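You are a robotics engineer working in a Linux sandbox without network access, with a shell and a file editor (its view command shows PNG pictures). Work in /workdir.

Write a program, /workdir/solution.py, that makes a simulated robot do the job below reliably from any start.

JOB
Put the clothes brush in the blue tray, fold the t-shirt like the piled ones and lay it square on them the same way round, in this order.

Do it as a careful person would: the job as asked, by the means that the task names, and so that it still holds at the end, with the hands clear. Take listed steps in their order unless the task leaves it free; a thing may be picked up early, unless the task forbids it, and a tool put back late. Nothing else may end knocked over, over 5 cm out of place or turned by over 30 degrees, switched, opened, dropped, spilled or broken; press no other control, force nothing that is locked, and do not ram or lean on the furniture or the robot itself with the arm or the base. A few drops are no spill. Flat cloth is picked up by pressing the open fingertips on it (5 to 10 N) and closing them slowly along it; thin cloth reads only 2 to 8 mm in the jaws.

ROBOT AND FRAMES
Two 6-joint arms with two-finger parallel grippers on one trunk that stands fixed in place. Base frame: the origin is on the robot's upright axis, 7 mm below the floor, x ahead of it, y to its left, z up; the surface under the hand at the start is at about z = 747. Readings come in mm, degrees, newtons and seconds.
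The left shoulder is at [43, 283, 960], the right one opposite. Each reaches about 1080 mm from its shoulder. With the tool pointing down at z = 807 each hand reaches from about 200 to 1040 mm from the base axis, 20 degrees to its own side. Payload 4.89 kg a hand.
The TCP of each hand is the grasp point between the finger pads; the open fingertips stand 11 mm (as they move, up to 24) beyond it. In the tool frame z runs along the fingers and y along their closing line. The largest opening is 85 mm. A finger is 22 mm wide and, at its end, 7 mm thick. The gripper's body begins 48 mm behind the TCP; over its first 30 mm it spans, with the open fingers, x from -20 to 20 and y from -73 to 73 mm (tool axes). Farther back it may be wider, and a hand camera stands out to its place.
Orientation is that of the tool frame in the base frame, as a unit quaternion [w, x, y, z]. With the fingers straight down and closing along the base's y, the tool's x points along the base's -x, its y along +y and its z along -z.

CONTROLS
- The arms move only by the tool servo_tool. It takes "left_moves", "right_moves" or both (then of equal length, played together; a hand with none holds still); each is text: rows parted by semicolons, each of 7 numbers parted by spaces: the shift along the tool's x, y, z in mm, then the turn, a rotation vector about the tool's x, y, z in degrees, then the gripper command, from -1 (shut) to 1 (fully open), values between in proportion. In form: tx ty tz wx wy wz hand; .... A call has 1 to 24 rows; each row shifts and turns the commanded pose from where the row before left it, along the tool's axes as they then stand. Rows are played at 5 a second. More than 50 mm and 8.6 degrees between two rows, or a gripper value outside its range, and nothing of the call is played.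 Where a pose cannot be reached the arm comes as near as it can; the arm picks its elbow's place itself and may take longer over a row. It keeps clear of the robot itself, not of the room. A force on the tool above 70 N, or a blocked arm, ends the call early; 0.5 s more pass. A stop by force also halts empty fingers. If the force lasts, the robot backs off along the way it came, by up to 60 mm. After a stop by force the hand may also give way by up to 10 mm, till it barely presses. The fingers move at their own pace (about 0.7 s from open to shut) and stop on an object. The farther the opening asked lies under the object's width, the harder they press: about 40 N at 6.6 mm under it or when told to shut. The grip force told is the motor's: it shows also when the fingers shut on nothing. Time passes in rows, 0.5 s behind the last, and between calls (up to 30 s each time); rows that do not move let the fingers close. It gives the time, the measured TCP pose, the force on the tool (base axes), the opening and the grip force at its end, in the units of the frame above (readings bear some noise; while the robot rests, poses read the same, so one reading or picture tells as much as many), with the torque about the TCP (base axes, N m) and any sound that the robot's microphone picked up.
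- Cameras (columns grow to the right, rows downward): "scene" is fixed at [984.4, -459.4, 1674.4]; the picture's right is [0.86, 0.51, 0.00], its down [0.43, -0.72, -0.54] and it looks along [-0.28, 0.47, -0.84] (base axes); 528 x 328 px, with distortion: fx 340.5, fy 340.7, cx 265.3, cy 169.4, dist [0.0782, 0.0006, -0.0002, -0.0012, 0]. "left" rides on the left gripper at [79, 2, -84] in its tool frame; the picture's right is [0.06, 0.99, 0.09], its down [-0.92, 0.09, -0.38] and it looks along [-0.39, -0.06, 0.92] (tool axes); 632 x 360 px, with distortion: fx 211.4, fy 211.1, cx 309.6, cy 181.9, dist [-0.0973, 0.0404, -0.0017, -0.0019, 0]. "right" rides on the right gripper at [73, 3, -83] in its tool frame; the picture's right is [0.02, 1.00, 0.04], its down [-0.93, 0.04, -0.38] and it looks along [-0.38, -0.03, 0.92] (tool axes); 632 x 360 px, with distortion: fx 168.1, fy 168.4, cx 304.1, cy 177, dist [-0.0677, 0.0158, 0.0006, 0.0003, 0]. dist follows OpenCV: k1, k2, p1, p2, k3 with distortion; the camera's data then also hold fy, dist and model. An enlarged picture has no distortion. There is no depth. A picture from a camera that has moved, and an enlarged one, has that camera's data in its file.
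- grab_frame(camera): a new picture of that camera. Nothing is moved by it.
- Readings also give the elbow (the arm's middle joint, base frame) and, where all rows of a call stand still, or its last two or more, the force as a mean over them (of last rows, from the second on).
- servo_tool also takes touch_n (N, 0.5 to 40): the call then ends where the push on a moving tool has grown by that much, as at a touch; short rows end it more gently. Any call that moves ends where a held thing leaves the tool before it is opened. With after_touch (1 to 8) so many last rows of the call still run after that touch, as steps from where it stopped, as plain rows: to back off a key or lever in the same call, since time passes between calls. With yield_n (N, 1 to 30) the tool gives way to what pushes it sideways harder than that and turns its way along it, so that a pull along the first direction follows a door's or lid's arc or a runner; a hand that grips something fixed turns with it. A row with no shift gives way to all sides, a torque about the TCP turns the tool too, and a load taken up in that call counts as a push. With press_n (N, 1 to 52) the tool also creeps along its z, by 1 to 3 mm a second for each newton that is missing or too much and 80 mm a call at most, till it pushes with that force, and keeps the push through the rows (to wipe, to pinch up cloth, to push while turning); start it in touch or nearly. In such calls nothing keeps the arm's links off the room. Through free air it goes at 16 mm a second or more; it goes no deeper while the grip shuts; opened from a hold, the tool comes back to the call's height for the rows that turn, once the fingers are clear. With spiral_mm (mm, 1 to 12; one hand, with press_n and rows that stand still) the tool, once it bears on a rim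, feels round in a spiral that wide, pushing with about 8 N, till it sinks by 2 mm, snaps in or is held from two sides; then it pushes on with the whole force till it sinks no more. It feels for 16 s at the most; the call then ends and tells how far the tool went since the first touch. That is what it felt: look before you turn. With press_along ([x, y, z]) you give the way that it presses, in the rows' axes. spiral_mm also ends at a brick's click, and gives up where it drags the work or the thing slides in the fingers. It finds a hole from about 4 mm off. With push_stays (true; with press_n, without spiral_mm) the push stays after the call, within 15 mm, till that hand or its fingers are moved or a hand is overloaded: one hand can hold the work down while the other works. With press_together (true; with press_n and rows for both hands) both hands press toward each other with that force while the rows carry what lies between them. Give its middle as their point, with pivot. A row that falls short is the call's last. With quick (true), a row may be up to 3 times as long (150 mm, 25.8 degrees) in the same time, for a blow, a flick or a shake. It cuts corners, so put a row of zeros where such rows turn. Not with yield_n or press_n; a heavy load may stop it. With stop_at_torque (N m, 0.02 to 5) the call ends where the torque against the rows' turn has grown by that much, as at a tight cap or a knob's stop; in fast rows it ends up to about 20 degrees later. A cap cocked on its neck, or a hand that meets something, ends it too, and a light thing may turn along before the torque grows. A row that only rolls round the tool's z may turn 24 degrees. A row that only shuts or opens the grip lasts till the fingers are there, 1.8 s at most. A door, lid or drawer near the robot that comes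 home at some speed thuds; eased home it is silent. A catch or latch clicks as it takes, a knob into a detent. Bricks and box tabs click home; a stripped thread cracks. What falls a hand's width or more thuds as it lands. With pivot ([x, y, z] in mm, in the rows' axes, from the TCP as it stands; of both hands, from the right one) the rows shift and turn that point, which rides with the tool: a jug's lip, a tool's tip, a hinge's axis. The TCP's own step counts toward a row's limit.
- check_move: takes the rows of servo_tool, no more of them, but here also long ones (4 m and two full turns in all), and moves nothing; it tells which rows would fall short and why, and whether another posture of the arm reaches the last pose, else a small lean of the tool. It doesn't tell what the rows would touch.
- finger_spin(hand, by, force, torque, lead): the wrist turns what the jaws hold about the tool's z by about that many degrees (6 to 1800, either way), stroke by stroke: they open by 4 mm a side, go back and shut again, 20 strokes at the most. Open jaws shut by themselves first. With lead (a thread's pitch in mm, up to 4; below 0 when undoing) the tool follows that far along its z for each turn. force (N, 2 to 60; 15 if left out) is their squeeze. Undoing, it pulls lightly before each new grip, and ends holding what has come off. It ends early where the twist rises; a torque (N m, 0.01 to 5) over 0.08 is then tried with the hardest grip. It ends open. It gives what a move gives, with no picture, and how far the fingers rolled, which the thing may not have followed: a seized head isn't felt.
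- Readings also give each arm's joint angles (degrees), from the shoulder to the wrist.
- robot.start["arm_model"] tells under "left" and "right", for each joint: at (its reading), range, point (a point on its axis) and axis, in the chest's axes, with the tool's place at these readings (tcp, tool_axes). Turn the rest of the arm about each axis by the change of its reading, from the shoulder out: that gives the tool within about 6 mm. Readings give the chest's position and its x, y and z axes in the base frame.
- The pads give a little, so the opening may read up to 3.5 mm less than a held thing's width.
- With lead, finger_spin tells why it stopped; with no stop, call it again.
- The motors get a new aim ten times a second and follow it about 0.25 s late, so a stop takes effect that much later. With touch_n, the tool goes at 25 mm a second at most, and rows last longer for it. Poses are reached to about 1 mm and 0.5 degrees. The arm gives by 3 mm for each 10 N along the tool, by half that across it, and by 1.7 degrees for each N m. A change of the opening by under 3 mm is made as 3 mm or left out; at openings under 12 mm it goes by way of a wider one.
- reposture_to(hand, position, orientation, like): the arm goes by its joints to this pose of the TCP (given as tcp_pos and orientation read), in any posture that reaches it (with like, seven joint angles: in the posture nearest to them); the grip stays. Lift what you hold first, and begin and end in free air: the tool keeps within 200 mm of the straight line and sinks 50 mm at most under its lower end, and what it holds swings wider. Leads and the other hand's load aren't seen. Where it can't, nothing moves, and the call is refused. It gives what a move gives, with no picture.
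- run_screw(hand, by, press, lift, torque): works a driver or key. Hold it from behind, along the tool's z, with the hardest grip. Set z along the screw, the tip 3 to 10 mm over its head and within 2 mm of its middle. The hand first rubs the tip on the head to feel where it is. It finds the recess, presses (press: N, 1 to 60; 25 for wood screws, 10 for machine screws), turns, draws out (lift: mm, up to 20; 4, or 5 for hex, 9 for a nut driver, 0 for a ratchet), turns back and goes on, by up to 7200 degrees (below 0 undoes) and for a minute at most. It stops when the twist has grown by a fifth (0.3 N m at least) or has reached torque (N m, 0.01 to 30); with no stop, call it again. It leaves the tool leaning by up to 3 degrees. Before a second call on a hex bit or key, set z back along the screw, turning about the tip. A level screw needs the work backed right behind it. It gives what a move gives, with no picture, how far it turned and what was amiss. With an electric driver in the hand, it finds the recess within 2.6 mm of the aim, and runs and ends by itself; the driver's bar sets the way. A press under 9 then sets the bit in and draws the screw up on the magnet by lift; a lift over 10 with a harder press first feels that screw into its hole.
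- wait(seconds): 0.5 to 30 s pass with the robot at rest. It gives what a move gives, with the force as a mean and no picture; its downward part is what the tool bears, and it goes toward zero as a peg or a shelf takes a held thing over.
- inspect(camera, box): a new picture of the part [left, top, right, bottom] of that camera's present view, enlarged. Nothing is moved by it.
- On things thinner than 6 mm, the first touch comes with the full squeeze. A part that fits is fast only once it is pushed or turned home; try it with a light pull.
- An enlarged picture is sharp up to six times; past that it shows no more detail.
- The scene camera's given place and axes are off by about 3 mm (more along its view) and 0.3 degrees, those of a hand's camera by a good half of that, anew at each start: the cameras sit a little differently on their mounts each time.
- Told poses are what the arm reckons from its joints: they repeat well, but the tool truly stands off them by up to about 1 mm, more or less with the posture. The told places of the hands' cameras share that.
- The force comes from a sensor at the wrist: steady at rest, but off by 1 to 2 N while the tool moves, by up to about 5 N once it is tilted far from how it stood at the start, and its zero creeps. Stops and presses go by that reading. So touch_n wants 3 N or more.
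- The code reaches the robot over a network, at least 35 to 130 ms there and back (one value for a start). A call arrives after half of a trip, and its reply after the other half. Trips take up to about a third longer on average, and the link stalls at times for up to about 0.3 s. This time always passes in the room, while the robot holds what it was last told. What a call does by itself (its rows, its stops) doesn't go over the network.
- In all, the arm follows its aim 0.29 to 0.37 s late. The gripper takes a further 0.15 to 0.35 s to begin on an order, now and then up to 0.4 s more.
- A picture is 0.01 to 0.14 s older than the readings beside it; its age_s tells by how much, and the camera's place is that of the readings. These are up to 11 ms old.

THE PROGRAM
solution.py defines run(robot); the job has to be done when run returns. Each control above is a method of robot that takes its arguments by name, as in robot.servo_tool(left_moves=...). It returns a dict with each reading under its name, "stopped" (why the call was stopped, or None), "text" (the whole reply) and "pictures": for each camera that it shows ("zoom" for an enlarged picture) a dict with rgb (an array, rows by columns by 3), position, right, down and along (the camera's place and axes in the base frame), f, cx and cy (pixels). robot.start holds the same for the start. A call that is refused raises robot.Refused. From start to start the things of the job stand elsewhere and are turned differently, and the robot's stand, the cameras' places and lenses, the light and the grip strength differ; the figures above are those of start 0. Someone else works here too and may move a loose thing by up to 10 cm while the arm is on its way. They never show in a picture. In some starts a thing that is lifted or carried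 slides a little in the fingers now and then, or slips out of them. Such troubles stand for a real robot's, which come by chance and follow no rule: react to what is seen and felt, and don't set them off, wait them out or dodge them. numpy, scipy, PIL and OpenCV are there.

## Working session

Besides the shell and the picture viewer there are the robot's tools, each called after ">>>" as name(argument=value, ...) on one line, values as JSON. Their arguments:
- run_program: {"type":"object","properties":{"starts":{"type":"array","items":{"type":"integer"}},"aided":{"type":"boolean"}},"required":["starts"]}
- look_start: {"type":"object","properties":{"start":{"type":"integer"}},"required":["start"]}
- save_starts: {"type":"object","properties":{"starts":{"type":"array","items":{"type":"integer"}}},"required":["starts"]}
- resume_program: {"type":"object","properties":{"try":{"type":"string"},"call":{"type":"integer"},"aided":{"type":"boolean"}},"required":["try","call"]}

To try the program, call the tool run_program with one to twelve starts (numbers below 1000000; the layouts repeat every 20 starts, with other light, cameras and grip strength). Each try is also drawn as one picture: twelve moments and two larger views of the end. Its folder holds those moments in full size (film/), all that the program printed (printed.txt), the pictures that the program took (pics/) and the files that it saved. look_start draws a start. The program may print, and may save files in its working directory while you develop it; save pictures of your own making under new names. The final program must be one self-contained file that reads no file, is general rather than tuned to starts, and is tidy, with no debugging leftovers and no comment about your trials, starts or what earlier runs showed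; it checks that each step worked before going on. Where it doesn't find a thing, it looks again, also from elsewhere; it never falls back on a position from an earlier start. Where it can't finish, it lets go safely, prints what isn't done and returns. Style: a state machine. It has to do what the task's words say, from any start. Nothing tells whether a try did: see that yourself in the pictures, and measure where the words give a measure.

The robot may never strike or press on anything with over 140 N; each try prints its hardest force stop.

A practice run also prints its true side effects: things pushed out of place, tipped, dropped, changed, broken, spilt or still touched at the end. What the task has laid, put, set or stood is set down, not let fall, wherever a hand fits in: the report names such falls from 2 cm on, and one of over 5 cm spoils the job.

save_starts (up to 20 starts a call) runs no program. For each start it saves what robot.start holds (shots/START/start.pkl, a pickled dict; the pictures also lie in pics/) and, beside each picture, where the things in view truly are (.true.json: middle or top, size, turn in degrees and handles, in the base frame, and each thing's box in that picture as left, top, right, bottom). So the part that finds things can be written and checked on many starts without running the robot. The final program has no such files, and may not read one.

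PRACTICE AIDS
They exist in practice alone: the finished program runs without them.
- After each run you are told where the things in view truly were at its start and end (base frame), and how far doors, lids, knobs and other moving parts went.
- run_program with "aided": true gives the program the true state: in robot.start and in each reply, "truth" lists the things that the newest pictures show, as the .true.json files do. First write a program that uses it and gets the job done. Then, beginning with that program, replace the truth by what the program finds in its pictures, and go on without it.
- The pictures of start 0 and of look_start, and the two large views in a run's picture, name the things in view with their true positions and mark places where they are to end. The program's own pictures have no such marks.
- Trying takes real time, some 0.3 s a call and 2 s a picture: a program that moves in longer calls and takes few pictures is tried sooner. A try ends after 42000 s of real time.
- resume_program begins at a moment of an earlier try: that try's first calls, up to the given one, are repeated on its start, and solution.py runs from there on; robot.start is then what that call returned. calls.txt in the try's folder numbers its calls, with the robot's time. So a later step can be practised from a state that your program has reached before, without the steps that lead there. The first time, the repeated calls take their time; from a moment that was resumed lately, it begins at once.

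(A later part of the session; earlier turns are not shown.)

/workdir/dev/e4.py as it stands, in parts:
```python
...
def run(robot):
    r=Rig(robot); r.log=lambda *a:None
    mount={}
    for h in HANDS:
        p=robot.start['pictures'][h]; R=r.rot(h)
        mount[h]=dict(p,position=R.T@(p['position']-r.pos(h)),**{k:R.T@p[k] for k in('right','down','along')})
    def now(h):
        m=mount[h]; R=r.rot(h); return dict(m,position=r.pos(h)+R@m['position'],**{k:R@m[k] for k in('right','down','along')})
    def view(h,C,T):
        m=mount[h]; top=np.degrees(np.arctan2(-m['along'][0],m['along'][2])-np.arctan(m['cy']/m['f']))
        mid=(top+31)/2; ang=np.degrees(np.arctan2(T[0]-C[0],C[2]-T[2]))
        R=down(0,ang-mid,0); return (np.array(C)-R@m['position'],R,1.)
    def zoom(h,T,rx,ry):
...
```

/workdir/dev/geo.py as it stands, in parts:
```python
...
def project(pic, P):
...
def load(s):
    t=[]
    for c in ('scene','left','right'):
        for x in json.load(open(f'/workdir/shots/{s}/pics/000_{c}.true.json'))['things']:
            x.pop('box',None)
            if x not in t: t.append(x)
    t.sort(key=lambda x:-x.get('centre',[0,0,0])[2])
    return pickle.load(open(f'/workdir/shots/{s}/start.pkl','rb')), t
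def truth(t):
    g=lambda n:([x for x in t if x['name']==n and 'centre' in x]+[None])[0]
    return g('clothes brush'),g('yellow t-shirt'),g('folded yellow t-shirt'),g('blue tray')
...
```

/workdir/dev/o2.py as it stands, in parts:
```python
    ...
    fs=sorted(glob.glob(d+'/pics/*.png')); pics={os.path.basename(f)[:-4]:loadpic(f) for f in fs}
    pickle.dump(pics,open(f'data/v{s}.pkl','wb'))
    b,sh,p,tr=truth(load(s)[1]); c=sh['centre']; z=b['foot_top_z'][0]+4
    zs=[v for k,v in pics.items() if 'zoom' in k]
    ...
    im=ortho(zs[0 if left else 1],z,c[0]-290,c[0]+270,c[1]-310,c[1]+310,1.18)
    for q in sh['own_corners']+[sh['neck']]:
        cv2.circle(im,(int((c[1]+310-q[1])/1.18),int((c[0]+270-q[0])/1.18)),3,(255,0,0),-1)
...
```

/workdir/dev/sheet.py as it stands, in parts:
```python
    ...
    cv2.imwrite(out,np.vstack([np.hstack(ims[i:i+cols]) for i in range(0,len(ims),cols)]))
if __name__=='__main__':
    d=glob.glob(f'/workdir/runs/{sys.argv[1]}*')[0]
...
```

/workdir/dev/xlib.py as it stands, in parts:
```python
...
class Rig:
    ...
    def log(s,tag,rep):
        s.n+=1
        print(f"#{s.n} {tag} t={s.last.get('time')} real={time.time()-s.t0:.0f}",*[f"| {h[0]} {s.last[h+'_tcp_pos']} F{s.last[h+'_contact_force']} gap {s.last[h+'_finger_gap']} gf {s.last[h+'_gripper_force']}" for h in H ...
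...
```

View /workdir/dev/o2_0.png

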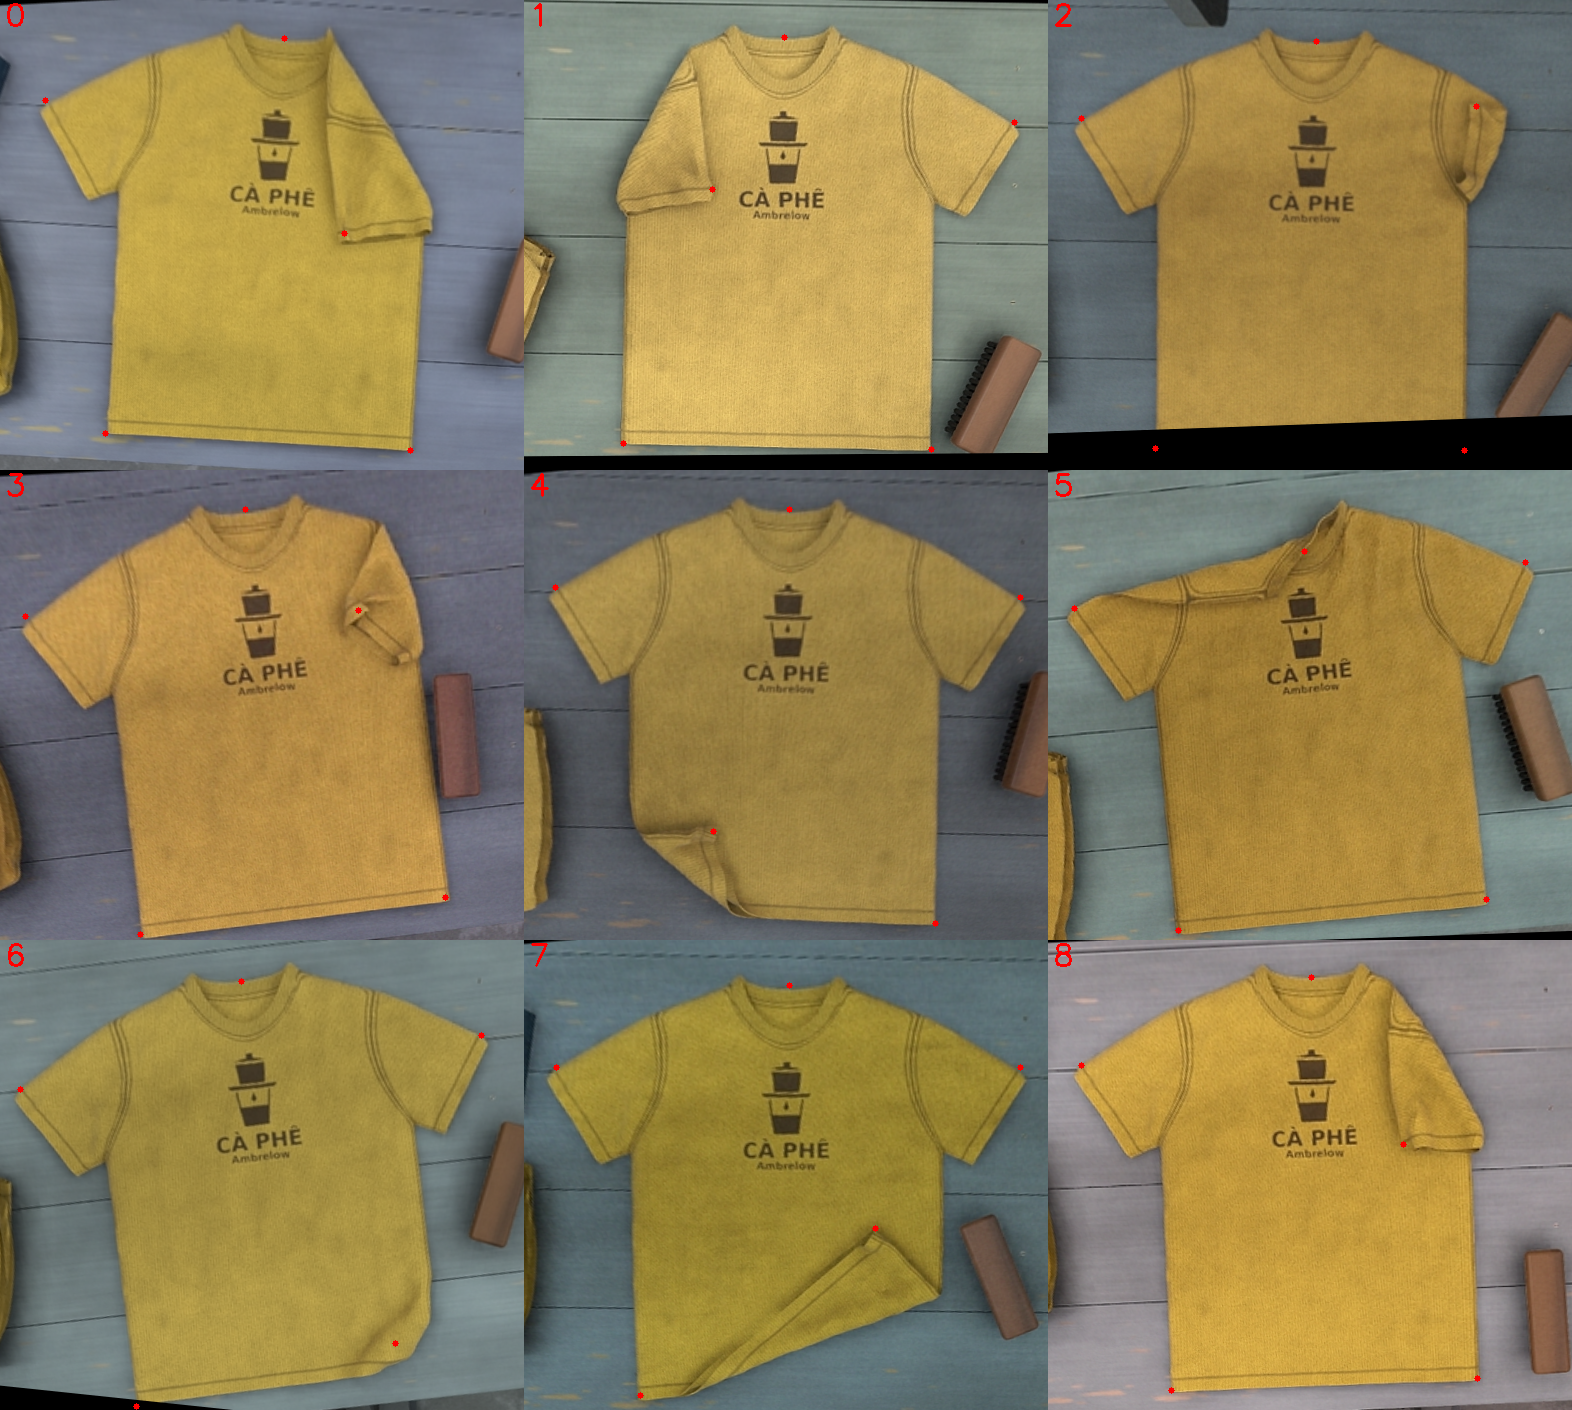

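View /workdir/dev/o2_1.png

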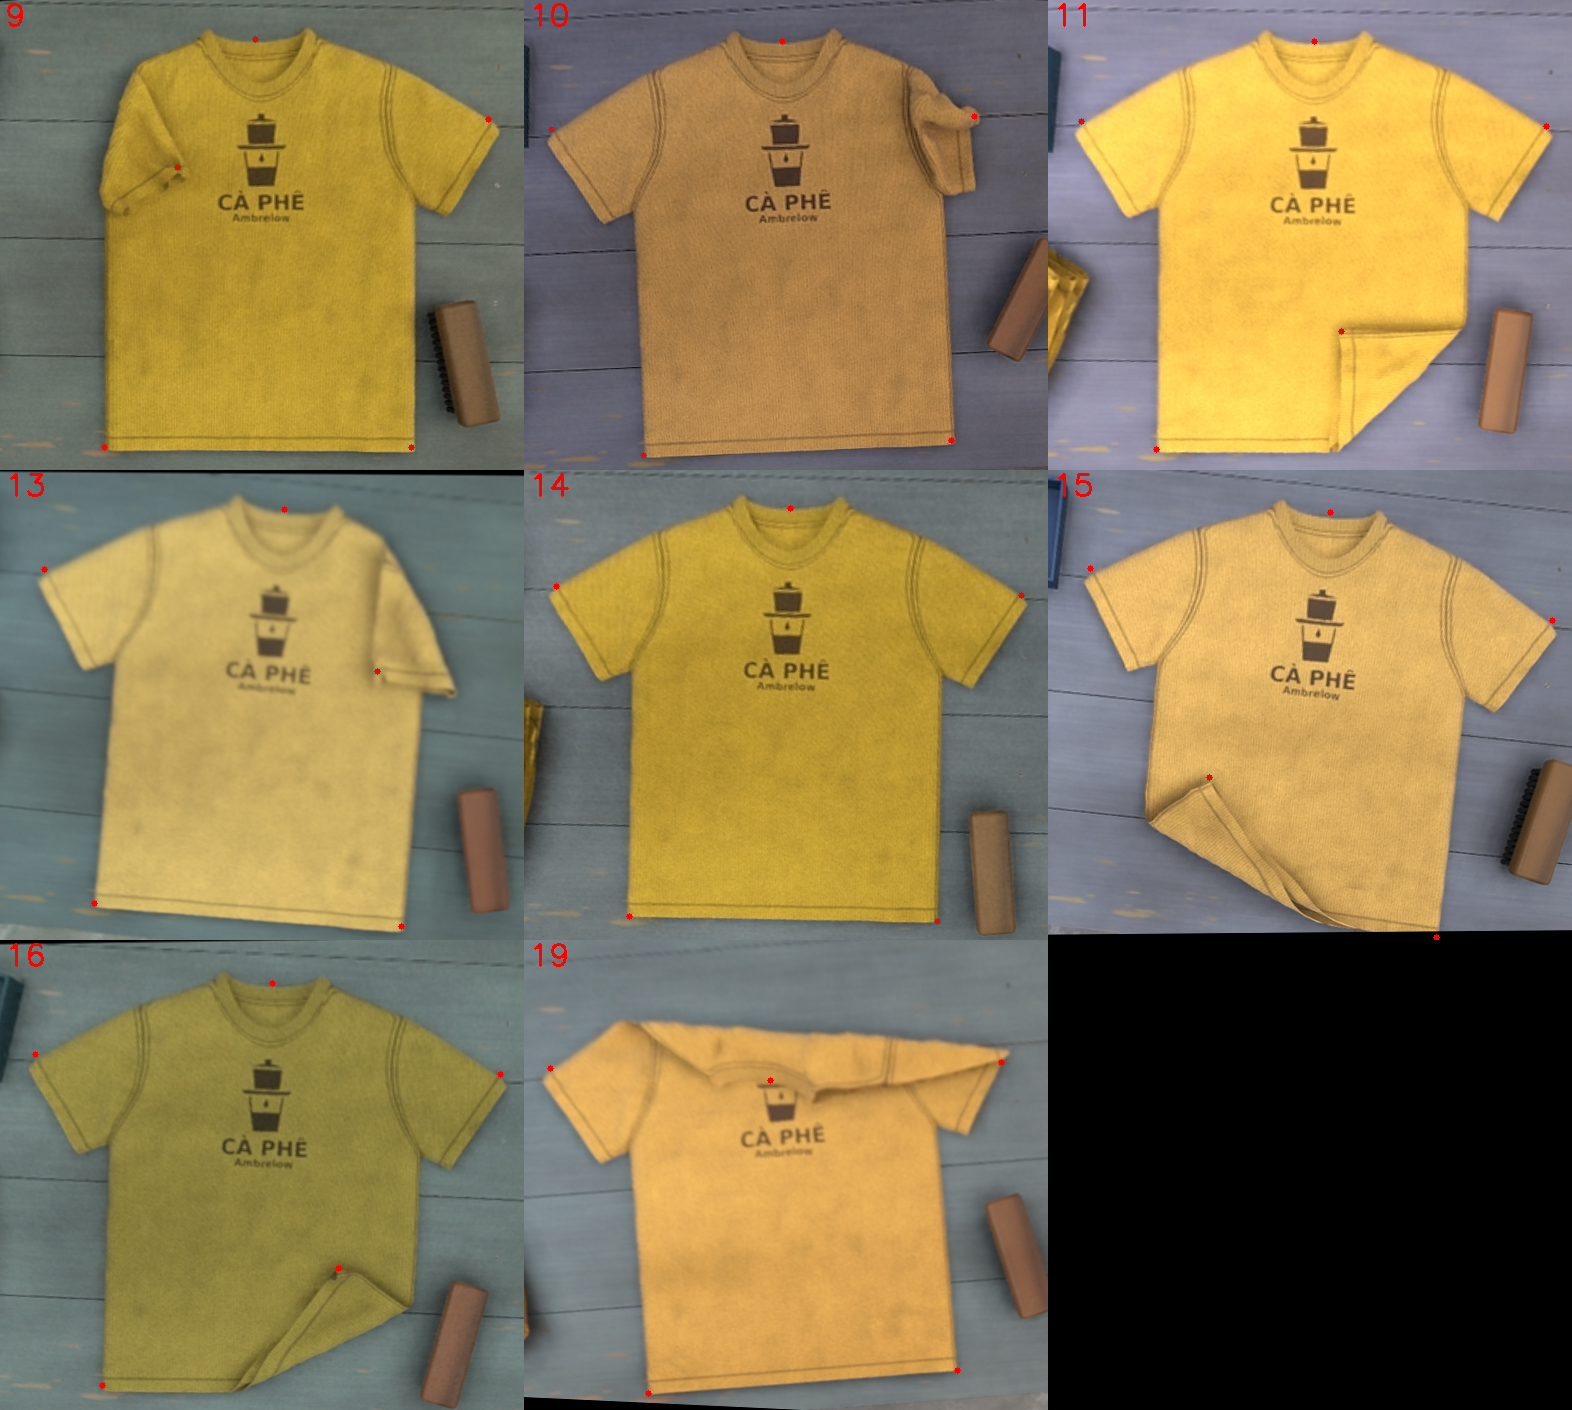

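```bash
cd /workdir/dev; cat > t3.py <<'E'
from geo import *
from scipy.optimize import least_squares
M=np.array([[0,182],[0,-182],[386,-274.5],[386,274.5],[484,0]])
def pose(sh):
    Q=np.array(sh['own_corners']+[sh['neck']])[:,:2]
    def f(p):
        c,s=np.cos(p[2]),np.sin(p[2]); return (M@np.array([[c,s],[-s,c]])+p[:2]-Q).ravel()
    p=least_squares(f,[sh['centre'][0]-260,sh['centre'][1],0],loss='soft_l1',x_scale=[1,1,.003]).x
    return least_squares(f,p,loss='cauchy',x_scale=[1,1,.003]).x
def patch(pic,p,z,A,B):
    c,s=np.cos(p[2]),np.sin(p[2])
    u,v=project(pic,np.stack([p[0]+A*c-B*s,p[1]+A*s+B*c,A*0+z],-1))
    return cv2.remap(pic['rgb'],u.astype('f4'),v.astype('f4'),cv2.INTER_LINEAR).astype('f4')
if __name__=='__main__':
  A,B=np.meshgrid(np.arange(520,-20,-1.),np.arange(300,-300,-1.),indexing='ij'); st=[]
  for s in [0,1,2,3,4,5,6,7,8,9,10,11,13,14,15,16,18,19]:
    b,sh,p,tr=truth(load(s)[1]); P=pose(sh)
    for k,pic in pickle.load(open(f'data/v{s}.pkl','rb')).items():
        if 'zoom' in k:
            im=patch(pic,P,b['foot_top_z'][0]+4,A,B); st.append(im/np.median(im[300:400,250:350],axis=(0,1))*[200,170,60])
  med=np.median(st,axis=0); y=np.log((med[...,1]+5)/(med[...,2]+5)); m=(y>(y[350,300]+y[350,60])/2*0.9).astype('u1')
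  c=max(cv2.findContours(m,cv2.RETR_EXTERNAL,cv2.CHAIN_APPROX_NONE)[0],key=len)
  print([(int(520-q[1]),int(300-q[0])) for q in cv2.approxPolyDP(c,1.6,True)[:,0]])
  A,B=np.meshgrid(np.arange(135,-135,-.5),np.arange(135,-135,-.5),indexing='ij'); ps=[]; col={k:[] for k in('table','shirt','brush','tray','pile')}
  for s in range(40):
    d,t=load(s); b,sh,p,tr=truth(t); zt=b['foot_top_z'][0]; P=pose(sh)
    for cam,pic in d['pictures'].items():
        def c_(q):
            u,v=project(pic,q)
            if not(3<u<pic['rgb'].shape[1]-3 and 3<v<(200 if cam!='scene' else -1)): return None
            return np.log(np.median(pic['rgb'][int(v)-1:int(v)+2,int(u)-1:int(u)+2].reshape(-1,3),axis=0)+4.)
        cs,sn=np.cos(P[2]),np.sin(P[2]); W=lambda a,bb:[P[0]+a*cs-bb*sn,P[1]+a*sn+bb*cs,zt]
        T=c_(W(180,215))
        if T is None: continue
        for k,q in (('table',W(180,215)),('shirt',W(220,0)),('brush',b['centre'][:2]+[zt+35]),('tray',tr and tr['centre'][:2]+[zt+4])):
            v=None if q is None else c_(q)
            if v is not None:
                if k!='table': v=v-T
                col[k].append([v[0]-v[1],v[1]-v[2],v.mean()])
    if s<20 and s not in(12,17):
        pic=pickle.load(open(f'data/v{s}.pkl','rb'))['002_left']
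        im=patch(pic,[*p['centre'][:2],np.radians(p['yaw']+90)],p['foot_top_z'][1]-1,A,B)
        if im[-1].min()>0: ps.append(im/np.median(im[200:300,100:160],axis=(0,1))*[200,170,60])
    pic=d['pictures']['scene']
    if s in (1,2,13,14,17,10): 
        im=patch(pic,[*p['centre'][:2],np.radians(p['yaw']+90)],p['foot_top_z'][1]-1,A,B); ps.append(im/np.median(im[200:300,100:160],axis=(0,1))*[200,170,60])
  np.set_printoptions(precision=2,suppress=True)
  for k,v in col.items():
    if v: print(k,len(v),np.percentile(v,[0,5,50,95,100],axis=0).T)
  print(len(ps))
  cv2.imwrite('t3.png',np.clip(np.hstack([med,cv2.resize(med[10:280,165:435],None,fx=2,fy=2),np.median(ps,axis=0)]),0,255).astype('u1')[:,:,::-1])
E
python3 t3.py
```

```text
[(379, 278), (375, 280), (366, 277), (277, 220), (277, 213), (286, 192), (286, 186), (283, 184), (223, 181), (118, 182), (115, 180), (100, 182), (33, 179), (17, 181), (1, 180), (-3, 173), (0, 136), (-2, -175), (3, -182), (280, -182), (287, -186), (277, -216), (281, -223), (369, -277), (375, -278), (382, -273), (381, -271), (387, -266), (445, -167), (482, -72), (493, -60), (482, -33), (480, 14), (484, 37), (494, 58), (483, 70), (441, 177), (392, 261)]
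table 64 [[-0.15 -0.14 -0.05  0.03  0.07]
 [-0.2  -0.12 -0.04  0.05  0.09]
 [ 4.38  4.48  4.82  5.12  5.28]]
shirt 63 [[ 0.17  0.17  0.26  0.33  0.39]
 [ 0.54  0.58  0.84  1.12  1.21]
 [-0.28 -0.2   0.09  0.33  0.34]]
brush 38 [[ 0.25  0.3   0.36  0.48  0.53]
 [ 0.13  0.18  0.29  0.45  0.55]
 [-0.55 -0.49 -0.13  0.17  0.23]]
tray 28 [[-0.46 -0.41 -0.32 -0.24 -0.2 ]
 [-0.3  -0.26 -0.17 -0.09 -0.08]
 [-0.73 -0.66 -0.29 -0.1  -0.07]]
21
```

View /workdir/dev/t3.png

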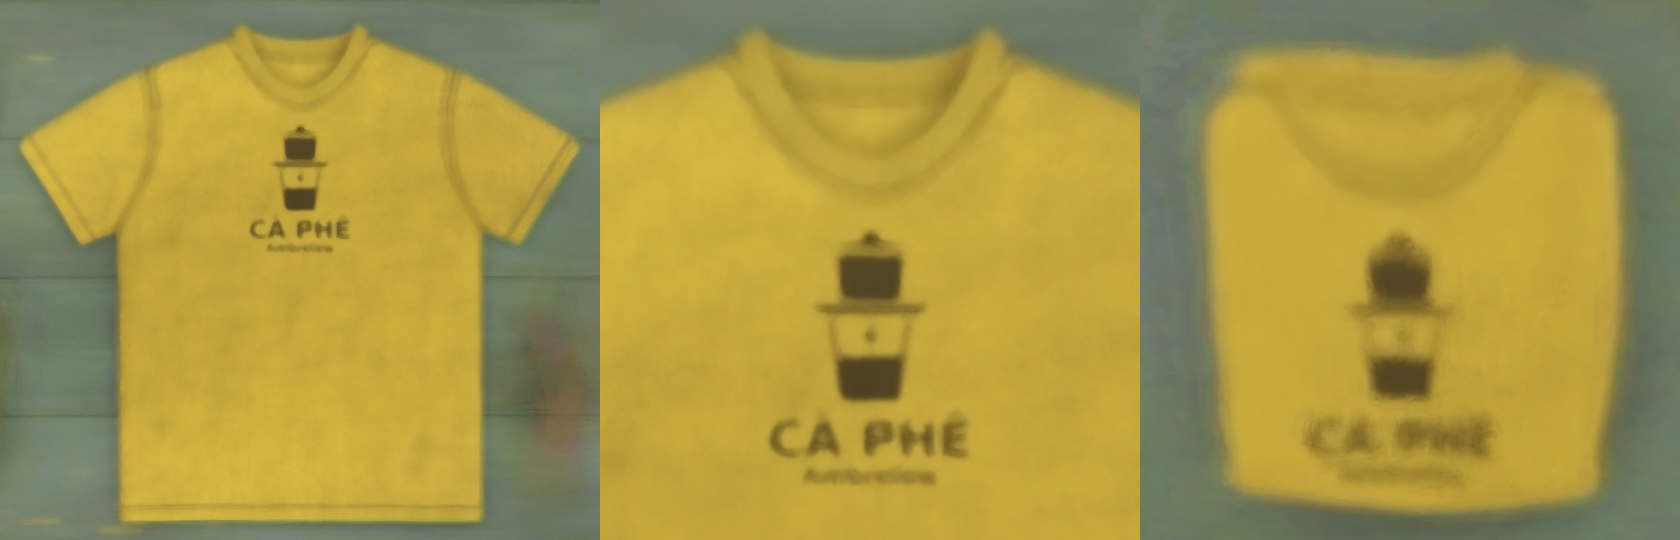

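```bash
mkdir -p /workdir/src; cd /workdir/src; cat > a_head.py <<'E'
"""Put the clothes brush in the tray, fold the t-shirt and lay it on the pile.

The shirt lies print up and has to end print up, so every fold goes under: both
hands pinch the fold line, lift it until the loose part hangs, and lay the doubled
cloth down again. The two sides are folded on the table, the cross fold on the pile.
Lengths are in mm, angles in degrees, places in the base frame.
"""
import itertools
from collections import namedtuple

import cv2
import numpy as np
from scipy import ndimage, optimize
from scipy.spatial.transform import Rotation

HANDS = ("left", "right")
SIDE = {"left": 1, "right": -1}
OTHER = {"left": "right", "right": "left"}
UP = np.array([0.0, 0.0, 1.0])
WIDE_OPEN = 85.0

# The flat shirt in its own axes: from the middle of the hem to the collar, and to the left.
HALF_OUTLINE = [(0, 181), (285, 183), (275, 218), (374, 281), (443, 172), (482, 73), (495, 60), (482, 34)]
OUTLINE = np.array(HALF_OUTLINE + [(a, -b) for a, b in HALF_OUTLINE[::-1]], float)
SHIRT_LENGTH = 495.0
CHEST = 375.0  # the point of the flat shirt that becomes the middle of the folded one
# The chest print as blocks round that point: from, to (along), from, to (across), darkness.
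PRINT = [(8, 15, -9, 9, 0.4), (-14, 7, -15, 15, 1.0), (-21, -16, -27, 27, 0.7),
         (-43, -21, 17, 21, 0.3), (-43, -21, -21, -17, 0.3), (-65, -43, -17, 17, 1.0),
         (-93, -76, 15, 50, 0.5), (-93, -76, -50, 4, 0.55), (-107, -100, -33, 33, 0.35)]
FOLDED = np.array([244.0, 215.0])
BRUSH = np.array([140.0, 44.0, 35.0])
TRAY = np.array([210.0, 120.0, 24.0])


class Failure(Exception):
    """The job can't go on."""


# ---------------------------------------------------------------- geometry

Pose = namedtuple("Pose", "pos rot gap")


def unit(v):
    return np.asarray(v, float) / max(np.linalg.norm(v), 1e-9)


def wrap(angle, period=360.0):
    return (angle + period / 2) % period - period / 2


def heading(v):
    return float(np.degrees(np.arctan2(v[1], v[0])))


def direction(yaw):
    return np.array([np.cos(np.radians(yaw)), np.sin(np.radians(yaw)), 0.0])


def turn(axis, angle):
    return Rotation.from_rotvec(unit(axis) * angle, degrees=True).as_matrix()


def leaned(rot, toward, angle):
    """The tool swung so that its fingers point more along the level direction `toward`."""
    return turn(np.cross(toward, UP), angle) @ rot


def tool_down(yaw=0.0):
    """Fingers down and closing across the direction `yaw`, with the camera behind them."""
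    return turn(UP, yaw) @ np.diag([-1.0, 1.0, -1.0])


def tip_length(gap):
    """How far the fingertips stand beyond the TCP at this opening."""
    return float(np.interp(gap, [0, 20, 35, 50, 70, 85], [24.0, 23.6, 22.4, 20.4, 16.0, 11.0]))


def tips_at(point, rot, gap):
    """The pose that brings the middle of the fingertips to this point."""
    return Pose(np.asarray(point, float) - tip_length(gap) * rot[:, 2], rot, gap)


def tips_of(pose):
    return pose.pos + tip_length(pose.gap) * pose.rot[:, 2]


def shifted(pose, shift):
    return pose._replace(pos=pose.pos + shift)


def turn_between(a, b):
    return Rotation.from_matrix(a.rot.T @ b.rot).as_rotvec(degrees=True)


def between(a, b, part):
    rot = a.rot @ Rotation.from_rotvec(turn_between(a, b) * part, degrees=True).as_matrix()
    return Pose(a.pos + (b.pos - a.pos) * part, rot, b.gap)


class Frame:
    """Level axes at a place: `along` the direction `yaw`, and `across` it to the left."""

    def __init__(self, x, y, z, yaw=0.0):
        self.origin = np.array([x, y, z], float)
        self.yaw = wrap(float(yaw))
        self.along, self.across = direction(yaw), direction(yaw + 90)

    def at(self, a=0.0, b=0.0, height=0.0):
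        a, b, height = (np.asarray(v, float)[..., None] for v in (a, b, height))
        return self.origin + a * self.along + b * self.across + height * UP

    def local(self, point):
        return (np.asarray(point) - self.origin) @ np.array([self.along, self.across]).T

    def moved(self, a=0.0, b=0.0, height=0.0, yaw=0.0):
        return Frame(*self.at(a, b, height), self.yaw + yaw)


E
cat > b_arms.py <<'E'
# ---------------------------------------------------------------- the arms

def segment_distances(first, second):
    """Clearances between two lists of capsules (end, end, radius), each with each."""
    p, q, r = (np.array(v)[:, None] for v in zip(*first))
    s, t, w = (np.array(v)[None] for v in zip(*second))
    u, v, d = q - p, t - s, p - s
    uu, vv, uv, ud, vd = ((x * y).sum(-1) for x, y in ((u, u), (v, v), (u, v), (u, d), (v, d)))
    i = np.clip((uv * vd - vv * ud) / np.maximum(uu * vv - uv * uv, 1e-6), 0, 1)
    j = np.clip((uv * i + vd) / vv, 0, 1)
    i = np.clip((uv * j - ud) / uu, 0, 1)
    return np.linalg.norm(d + i[..., None] * u - j[..., None] * v, axis=-1) - r - w


class Body:
    """A capsule model of both arms that tells how much room a pair of poses leaves."""

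    UPPER, FORE, OFFSET, WRIST, TOOL = 425.0, 392.0, 134.0, 100.0, 242.0

    def __init__(self, start):
        chest = np.array(start["chest position"], float)
        self.base = {h: chest + start["arm_model"][h]["point"][0] for h in HANDS}
        self.mast = [(chest + [-40, 0, -200], chest + [-40, 0, 900], 60.0)]

    def arm(self, hand, pose):
        """The arm's capsules, and its room against its reach, its joints' ends and itself."""
        base, side = self.base[hand], SIDE[hand]
        x, y, z = pose.rot.T
        wrist3 = pose.pos - self.TOOL * z
        out = np.hypot(*(wrist3 - base)[:2])
        yaw = heading(wrist3 - base) + side * np.degrees(np.arcsin(min(self.OFFSET / out, 1.0)))
        ahead, normal = direction(yaw), direction(yaw + 90)
        inward = -side * normal
        link = unit(np.cross(z, normal))
        wrist2 = wrist3 - self.WRIST * link
        far, high = (wrist2 - base) @ ahead, (wrist2 - base) @ UP
        span = np.hypot(far, high)
        bend = (span ** 2 + self.UPPER ** 2 - self.FORE ** 2) / (2 * self.UPPER * span)
        rise = np.arctan2(high, far) + np.arccos(np.clip(bend, -1, 1))
        elbow = base + self.UPPER * (np.cos(rise) * ahead + np.sin(rise) * UP)
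        wrist1 = wrist2 - 127 * inward
        roll = np.degrees(np.arctan2(y @ link, -x @ link))
        spread = (22 + 0.35 * pose.gap) * y
        capsules = [(base - 160 * UP, base + 20 * UP, 65), (base, base + 150 * inward, 62),
                    (base + 138 * inward, elbow + 138 * inward, 52), (elbow, elbow + 150 * inward, 60),
                    (elbow, wrist1, 42), (wrist1 - 15 * inward, wrist2, 42),
                    (wrist2 - 20 * link, wrist3, 42), (wrist3 - 20 * z, pose.pos - 85 * z, 44),
                    (pose.pos - 105 * z - 45 * x, pose.pos - 92 * z + 82 * x, 27),
                    (pose.pos - 48 * z - spread, pose.pos - 48 * z + spread, 22),
                    (pose.pos - 48 * z, pose.pos + 5 * z, 20)]
        own = segment_distances(capsules[:3] + self.mast, capsules[6:]).min()
        wrist = segment_distances(capsules[4:5], capsules[8:]).min()
        room = min(self.UPPER + self.FORE - span, span - 125, out - self.OFFSET - 20, own, wrist + 20,
                   3 * (170 - abs(roll)), 500 * (0.95 - abs(z @ normal)))
        return capsules, room

    def room(self, poses):
        """The least room (mm) that these poses, by hand, leave; below zero they can't be taken."""
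        arms = [self.arm(hand, pose) for hand, pose in poses.items()]
        room = min(r for _, r in arms)
        if len(arms) == 2:
            room = min(room, segment_distances(arms[0][0], arms[1][0]).min())
        return room

    def room_along(self, stations):
        """The least room on straight ways through these stations (poses of both hands)."""
        room = np.inf
        for a, b in zip(stations, stations[1:]):
            count = 1 + int(max(np.linalg.norm(a[h].pos - b[h].pos) / 70
                                + np.linalg.norm(turn_between(a[h], b[h])) / 30 for h in b))
            for part in np.arange(1, count + 1) / count:
                room = min(room, self.room({h: between(a[h], b[h], part) for h in b}))
        return room


E
cd ..; cat src/a_head.py src/b_arms.py > dev/sol.py; cd dev; cat > t4.py <<'E'
from sol import *
from geo import load
import time
d,_=load(14); B=Body(d)
P=lambda p,g=35,R=None:Pose(np.array(p,float),tool_down(0) if R is None else R,g)
c,r=B.arm('left',P([341.2,-163.1,849.7])); print(c[3][0],r,'true elbow 188 243 1325')
c,r=B.arm('right',P([762,-169,849])); print(c[3][0],r,'true 341.9 -367 1273.9')
t=time.time()
print(B.room(dict(left=P([341.2,-163.1,849.7]),right=P([762,-169,849]))),B.room(dict(left=P([342.4,-162,901.4]),right=P([762,-169,929.6]))),B.room(dict(left=P([342.4,-162,756]),right=P([762,-169,756]))))
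print(B.room(dict(left=P([342.4,-162,930]),right=P([762,-169,929.6]))))
print(time.time()-t)
E
python3 t4.py
```

```text
[ 193.34241372  247.42475849 1324.67744821] 159.2812220718384 true elbow 188 243 1325
[ 342.79915878 -373.58892412 1273.74016287] 156.36824431316805 true 341.9 -367 1273.9
54.52319842761574 49.939333029787775 83.25641544182628
28.59416027126204
0.0018720626831054688
```

```bash
cd /workdir; cat > dev/e5.py <<'E'
def run(robot):
    import pickle
    st=robot.start; B=Body(st); rng=np.random.default_rng(0); out=[]
    def cur(h):
        w,x,y,z=st[h+'_orientation']; return Pose(np.array(st[h+'_tcp_pos']),Rotation.from_quat([x,y,z,w]).as_matrix(),85.)
    c={h:cur(h) for h in HANDS}
    while len(out)<500:
        k=len(out)%4; g={}
        if k<2:
            near=HANDS[k]; f=Frame(rng.uniform(230,480),-SIDE[near]*rng.uniform(0,300),rng.choice([756,rng.uniform(756,980)]),rng.uniform(-8,8))
            g[near]=Pose(f.at(25),leaned(leaned(tool_down(f.yaw),f.along,rng.uniform(-25,20)),-SIDE[near]*f.across,rng.uniform(0,20)),85.)
            g[OTHER[near]]=Pose(f.at(445),leaned(leaned(tool_down(f.yaw),f.along,rng.uniform(0,25)),SIDE[near]*f.across,rng.uniform(0,20)),85.)
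        else:
            f=Frame(rng.uniform(200,520),rng.uniform(230,480),835,rng.uniform(-25,35)) if k==2 else Frame(rng.uniform(450,750),rng.uniform(230,480),1085,rng.uniform(-25,35))
            for h in HANDS:
                s=SIDE[h]; g[h]=Pose(f.at(0,85*s),leaned(leaned(tool_down(f.yaw-90*s),-s*f.across,rng.uniform(0,50)),f.along,rng.uniform(-25,60)),85.)
        r=B.room_along([c,g])
        if not -25<r<75: continue
        rows={h+'_moves':' '.join(f'{v:.2f}' for v in (*c[h].rot.T@(g[h].pos-c[h].pos),*turn_between(c[h],g[h]),1)) for h in HANDS}
        out.append(({h:tuple(c[h]) for h in c},{h:tuple(g[h]) for h in g},k,r,robot.check_move(**rows)['text']))
    pickle.dump(out,open('checks.pkl','wb'))
E
cat src/a_head.py src/b_arms.py dev/e5.py > solution.py
```

```text
(no output)
```

>>> run_program(starts=[14], aided=true)

```text
start 14: the program ran to its end; ended at 50 s after 500 calls; force stops 0; side effects: none; picture: runs/008_start14/film.png
truly, at the start (base frame, mm): clothes brush middle [380.0, -300.0, 748.0], turned 4.0 degrees; blue tray top [725.0, 375.0, 735.0], turned -73.0 degrees; yellow t-shirt middle [579.0, -59.0, 732.0], its own corners (two of the hem, then the upper outer ends) [[322.0, 127.0, 732.0], [316.0, -237.0, 733.0], [701.0, -336.0, 733.0], [711.0, 213.0, 733.0]], the middle of its top edge [803.0, -63.0, 732.0], 100% lying open; blue tray middle [725.0, 375.0, 742.0], turned -73.0 degrees; folded yellow t-shirt middle [481.0, 343.0, 782.0], turned -99.0 degrees; folded yellow t-shirt middle [482.0, 330.0, 761.0], turned -98.0 degrees; folded yellow t-shirt middle [488.0, 333.0, 740.0], turned -101.0 degrees
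truly, at the end (base frame, mm): clothes brush middle [380.0, -300.0, 748.0], turned 4.0 degrees; blue tray top [725.0, 375.0, 735.0], turned -73.0 degrees; yellow t-shirt middle [579.0, -59.0, 732.0], its own corners (two of the hem, then the upper outer ends) [[322.0, 127.0, 732.0], [316.0, -237.0, 733.0], [701.0, -336.0, 733.0], [711.0, 213.0, 733.0]], the middle of its top edge [803.0, -63.0, 732.0], 100% lying open; blue tray middle [725.0, 375.0, 742.0], turned -73.0 degrees; folded yellow t-shirt middle [481.0, 343.0, 782.0], turned -99.0 degrees; folded yellow t-shirt middle [482.0, 330.0, 761.0], turned -98.0 degrees; folded yellow t-shirt middle [488.0, 333.0, 740.0], turned -101.0 degrees
```

```bash
cd /workdir/dev; cat > t5.py <<'E'
from sol import *
from geo import load
import pickle,re,collections
d,_=load(14); B=Body(d)
out=pickle.load(open('../runs/008_start14/checks.pkl','rb'))
tab=collections.defaultdict(list); pairs=collections.defaultdict(list)
for c,g,k,r,t in out:
    c={h:Pose(*v) for h,v in c.items()}; g={h:Pose(*v) for h,v in g.items()}
    r=B.room_along([c,g])
    m=re.search(r'\(row 1: (.*?); short by ([\d.]+) mm and ([\d.]+)',t); why=m.group(1)[:40] if m else t[:30]
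    tab[why].append(r)
    best=(1e9,)
    for part in np.linspace(0,1,12):
        p={h:between(c[h],g[h],part) for h in g}; a=[B.arm(h,p[h]) for h in HANDS]
        D=segment_distances(a[0][0],a[1][0]); best=min(best,(D.min(),'x',tuple(sorted(map(int,np.unravel_index(D.argmin(),D.shape))))))
        for cap,rr in a:
            D=segment_distances(cap[:3]+B.mast,cap[6:]); i,j=np.unravel_index(D.argmin(),D.shape); best=min(best,(D.min(),'own',(int(i),int(j)+6)),(rr+.01,'lim',()))
    pairs[best[1:]].append((best[0],why))
for k,v in tab.items(): print(k,len(v),np.percentile(v,[0,10,50,90,100]).round())
for k,v in pairs.items():
    ok=[r for r,w in v if 'every' in w]; bad=[(round(r),w[-14:]) for r,w in v if 'every' not in w]
    print(k,len(v),'ok min',np.round(sorted(ok)[:3]),'bad max',sorted(bad)[-3:])
E
python3 t5.py
```

```text
the arm would meet the other arm 31 [-25. -23.   2.  33.  46.]
every row is in reach 400 [-14.  16.  51.  71.  75.]
joint 6 at its end (1 is at the shoulder 19 [-24. -24. -15.  -0.   7.]
the arm would meet the robot's body 38 [-25. -21.  -9.  16.  24.]
joint 3 at its end (1 is at the shoulder 12 [-22. -20. -11.  -5.  -5.]
('x', (3, 7)) 38 ok min [21. 29. 33.] bad max [(7, ' the other arm'), (28, ' the other arm'), (46, ' the other arm')]
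('lim', ()) 238 ok min [-14. -12. -10.] bad max [(18, "e robot's body"), (20, "e robot's body"), (24, "e robot's body")]
('x', (2, 7)) 123 ok min [-4. -3.  4.] bad max [(33, ' the other arm'), (41, ' the other arm'), (42, ' the other arm')]
('own', (1, 8)) 5 ok min [] bad max [(-3, "e robot's body"), (1, "e robot's body"), (5, "e robot's body")]
('x', (1, 8)) 11 ok min [13. 18. 20.] bad max [(-17, ' the other arm'), (-9, ' the other arm'), (9, "e robot's body")]
('x', (1, 7)) 10 ok min [29. 37. 50.] bad max [(-2, ' the other arm'), (3, ' the other arm'), (4, ' the other arm')]
('x', (6, 7)) 21 ok min [49. 50. 52.] bad max []
('x', (1, 6)) 2 ok min [39. 68.] bad max []
('x', (8, 8)) 9 ok min [52. 53. 54.] bad max []
('x', (2, 6)) 4 ok min [-6. 38.] bad max [(-17, 't the shoulder'), (24, ' the other arm')]
('own', (2, 6)) 7 ok min [24. 48. 53.] bad max []
('x', (3, 6)) 6 ok min [ 5. 43. 45.] bad max []
('x', (2, 8)) 15 ok min [ 1. 12. 28.] bad max []
('x', (1, 9)) 2 ok min [] bad max [(3, ' the other arm'), (28, ' the other arm')]
('own', (1, 9)) 5 ok min [33. 47. 60.] bad max [(4, "e robot's body"), (15, "e robot's body")]
('own', (3, 6)) 1 ok min [] bad max [(5, "e robot's body")]
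('x', (4, 7)) 2 ok min [64. 70.] bad max []
('x', (3, 3)) 1 ok min [] bad max [(-15, "e robot's body")]
```

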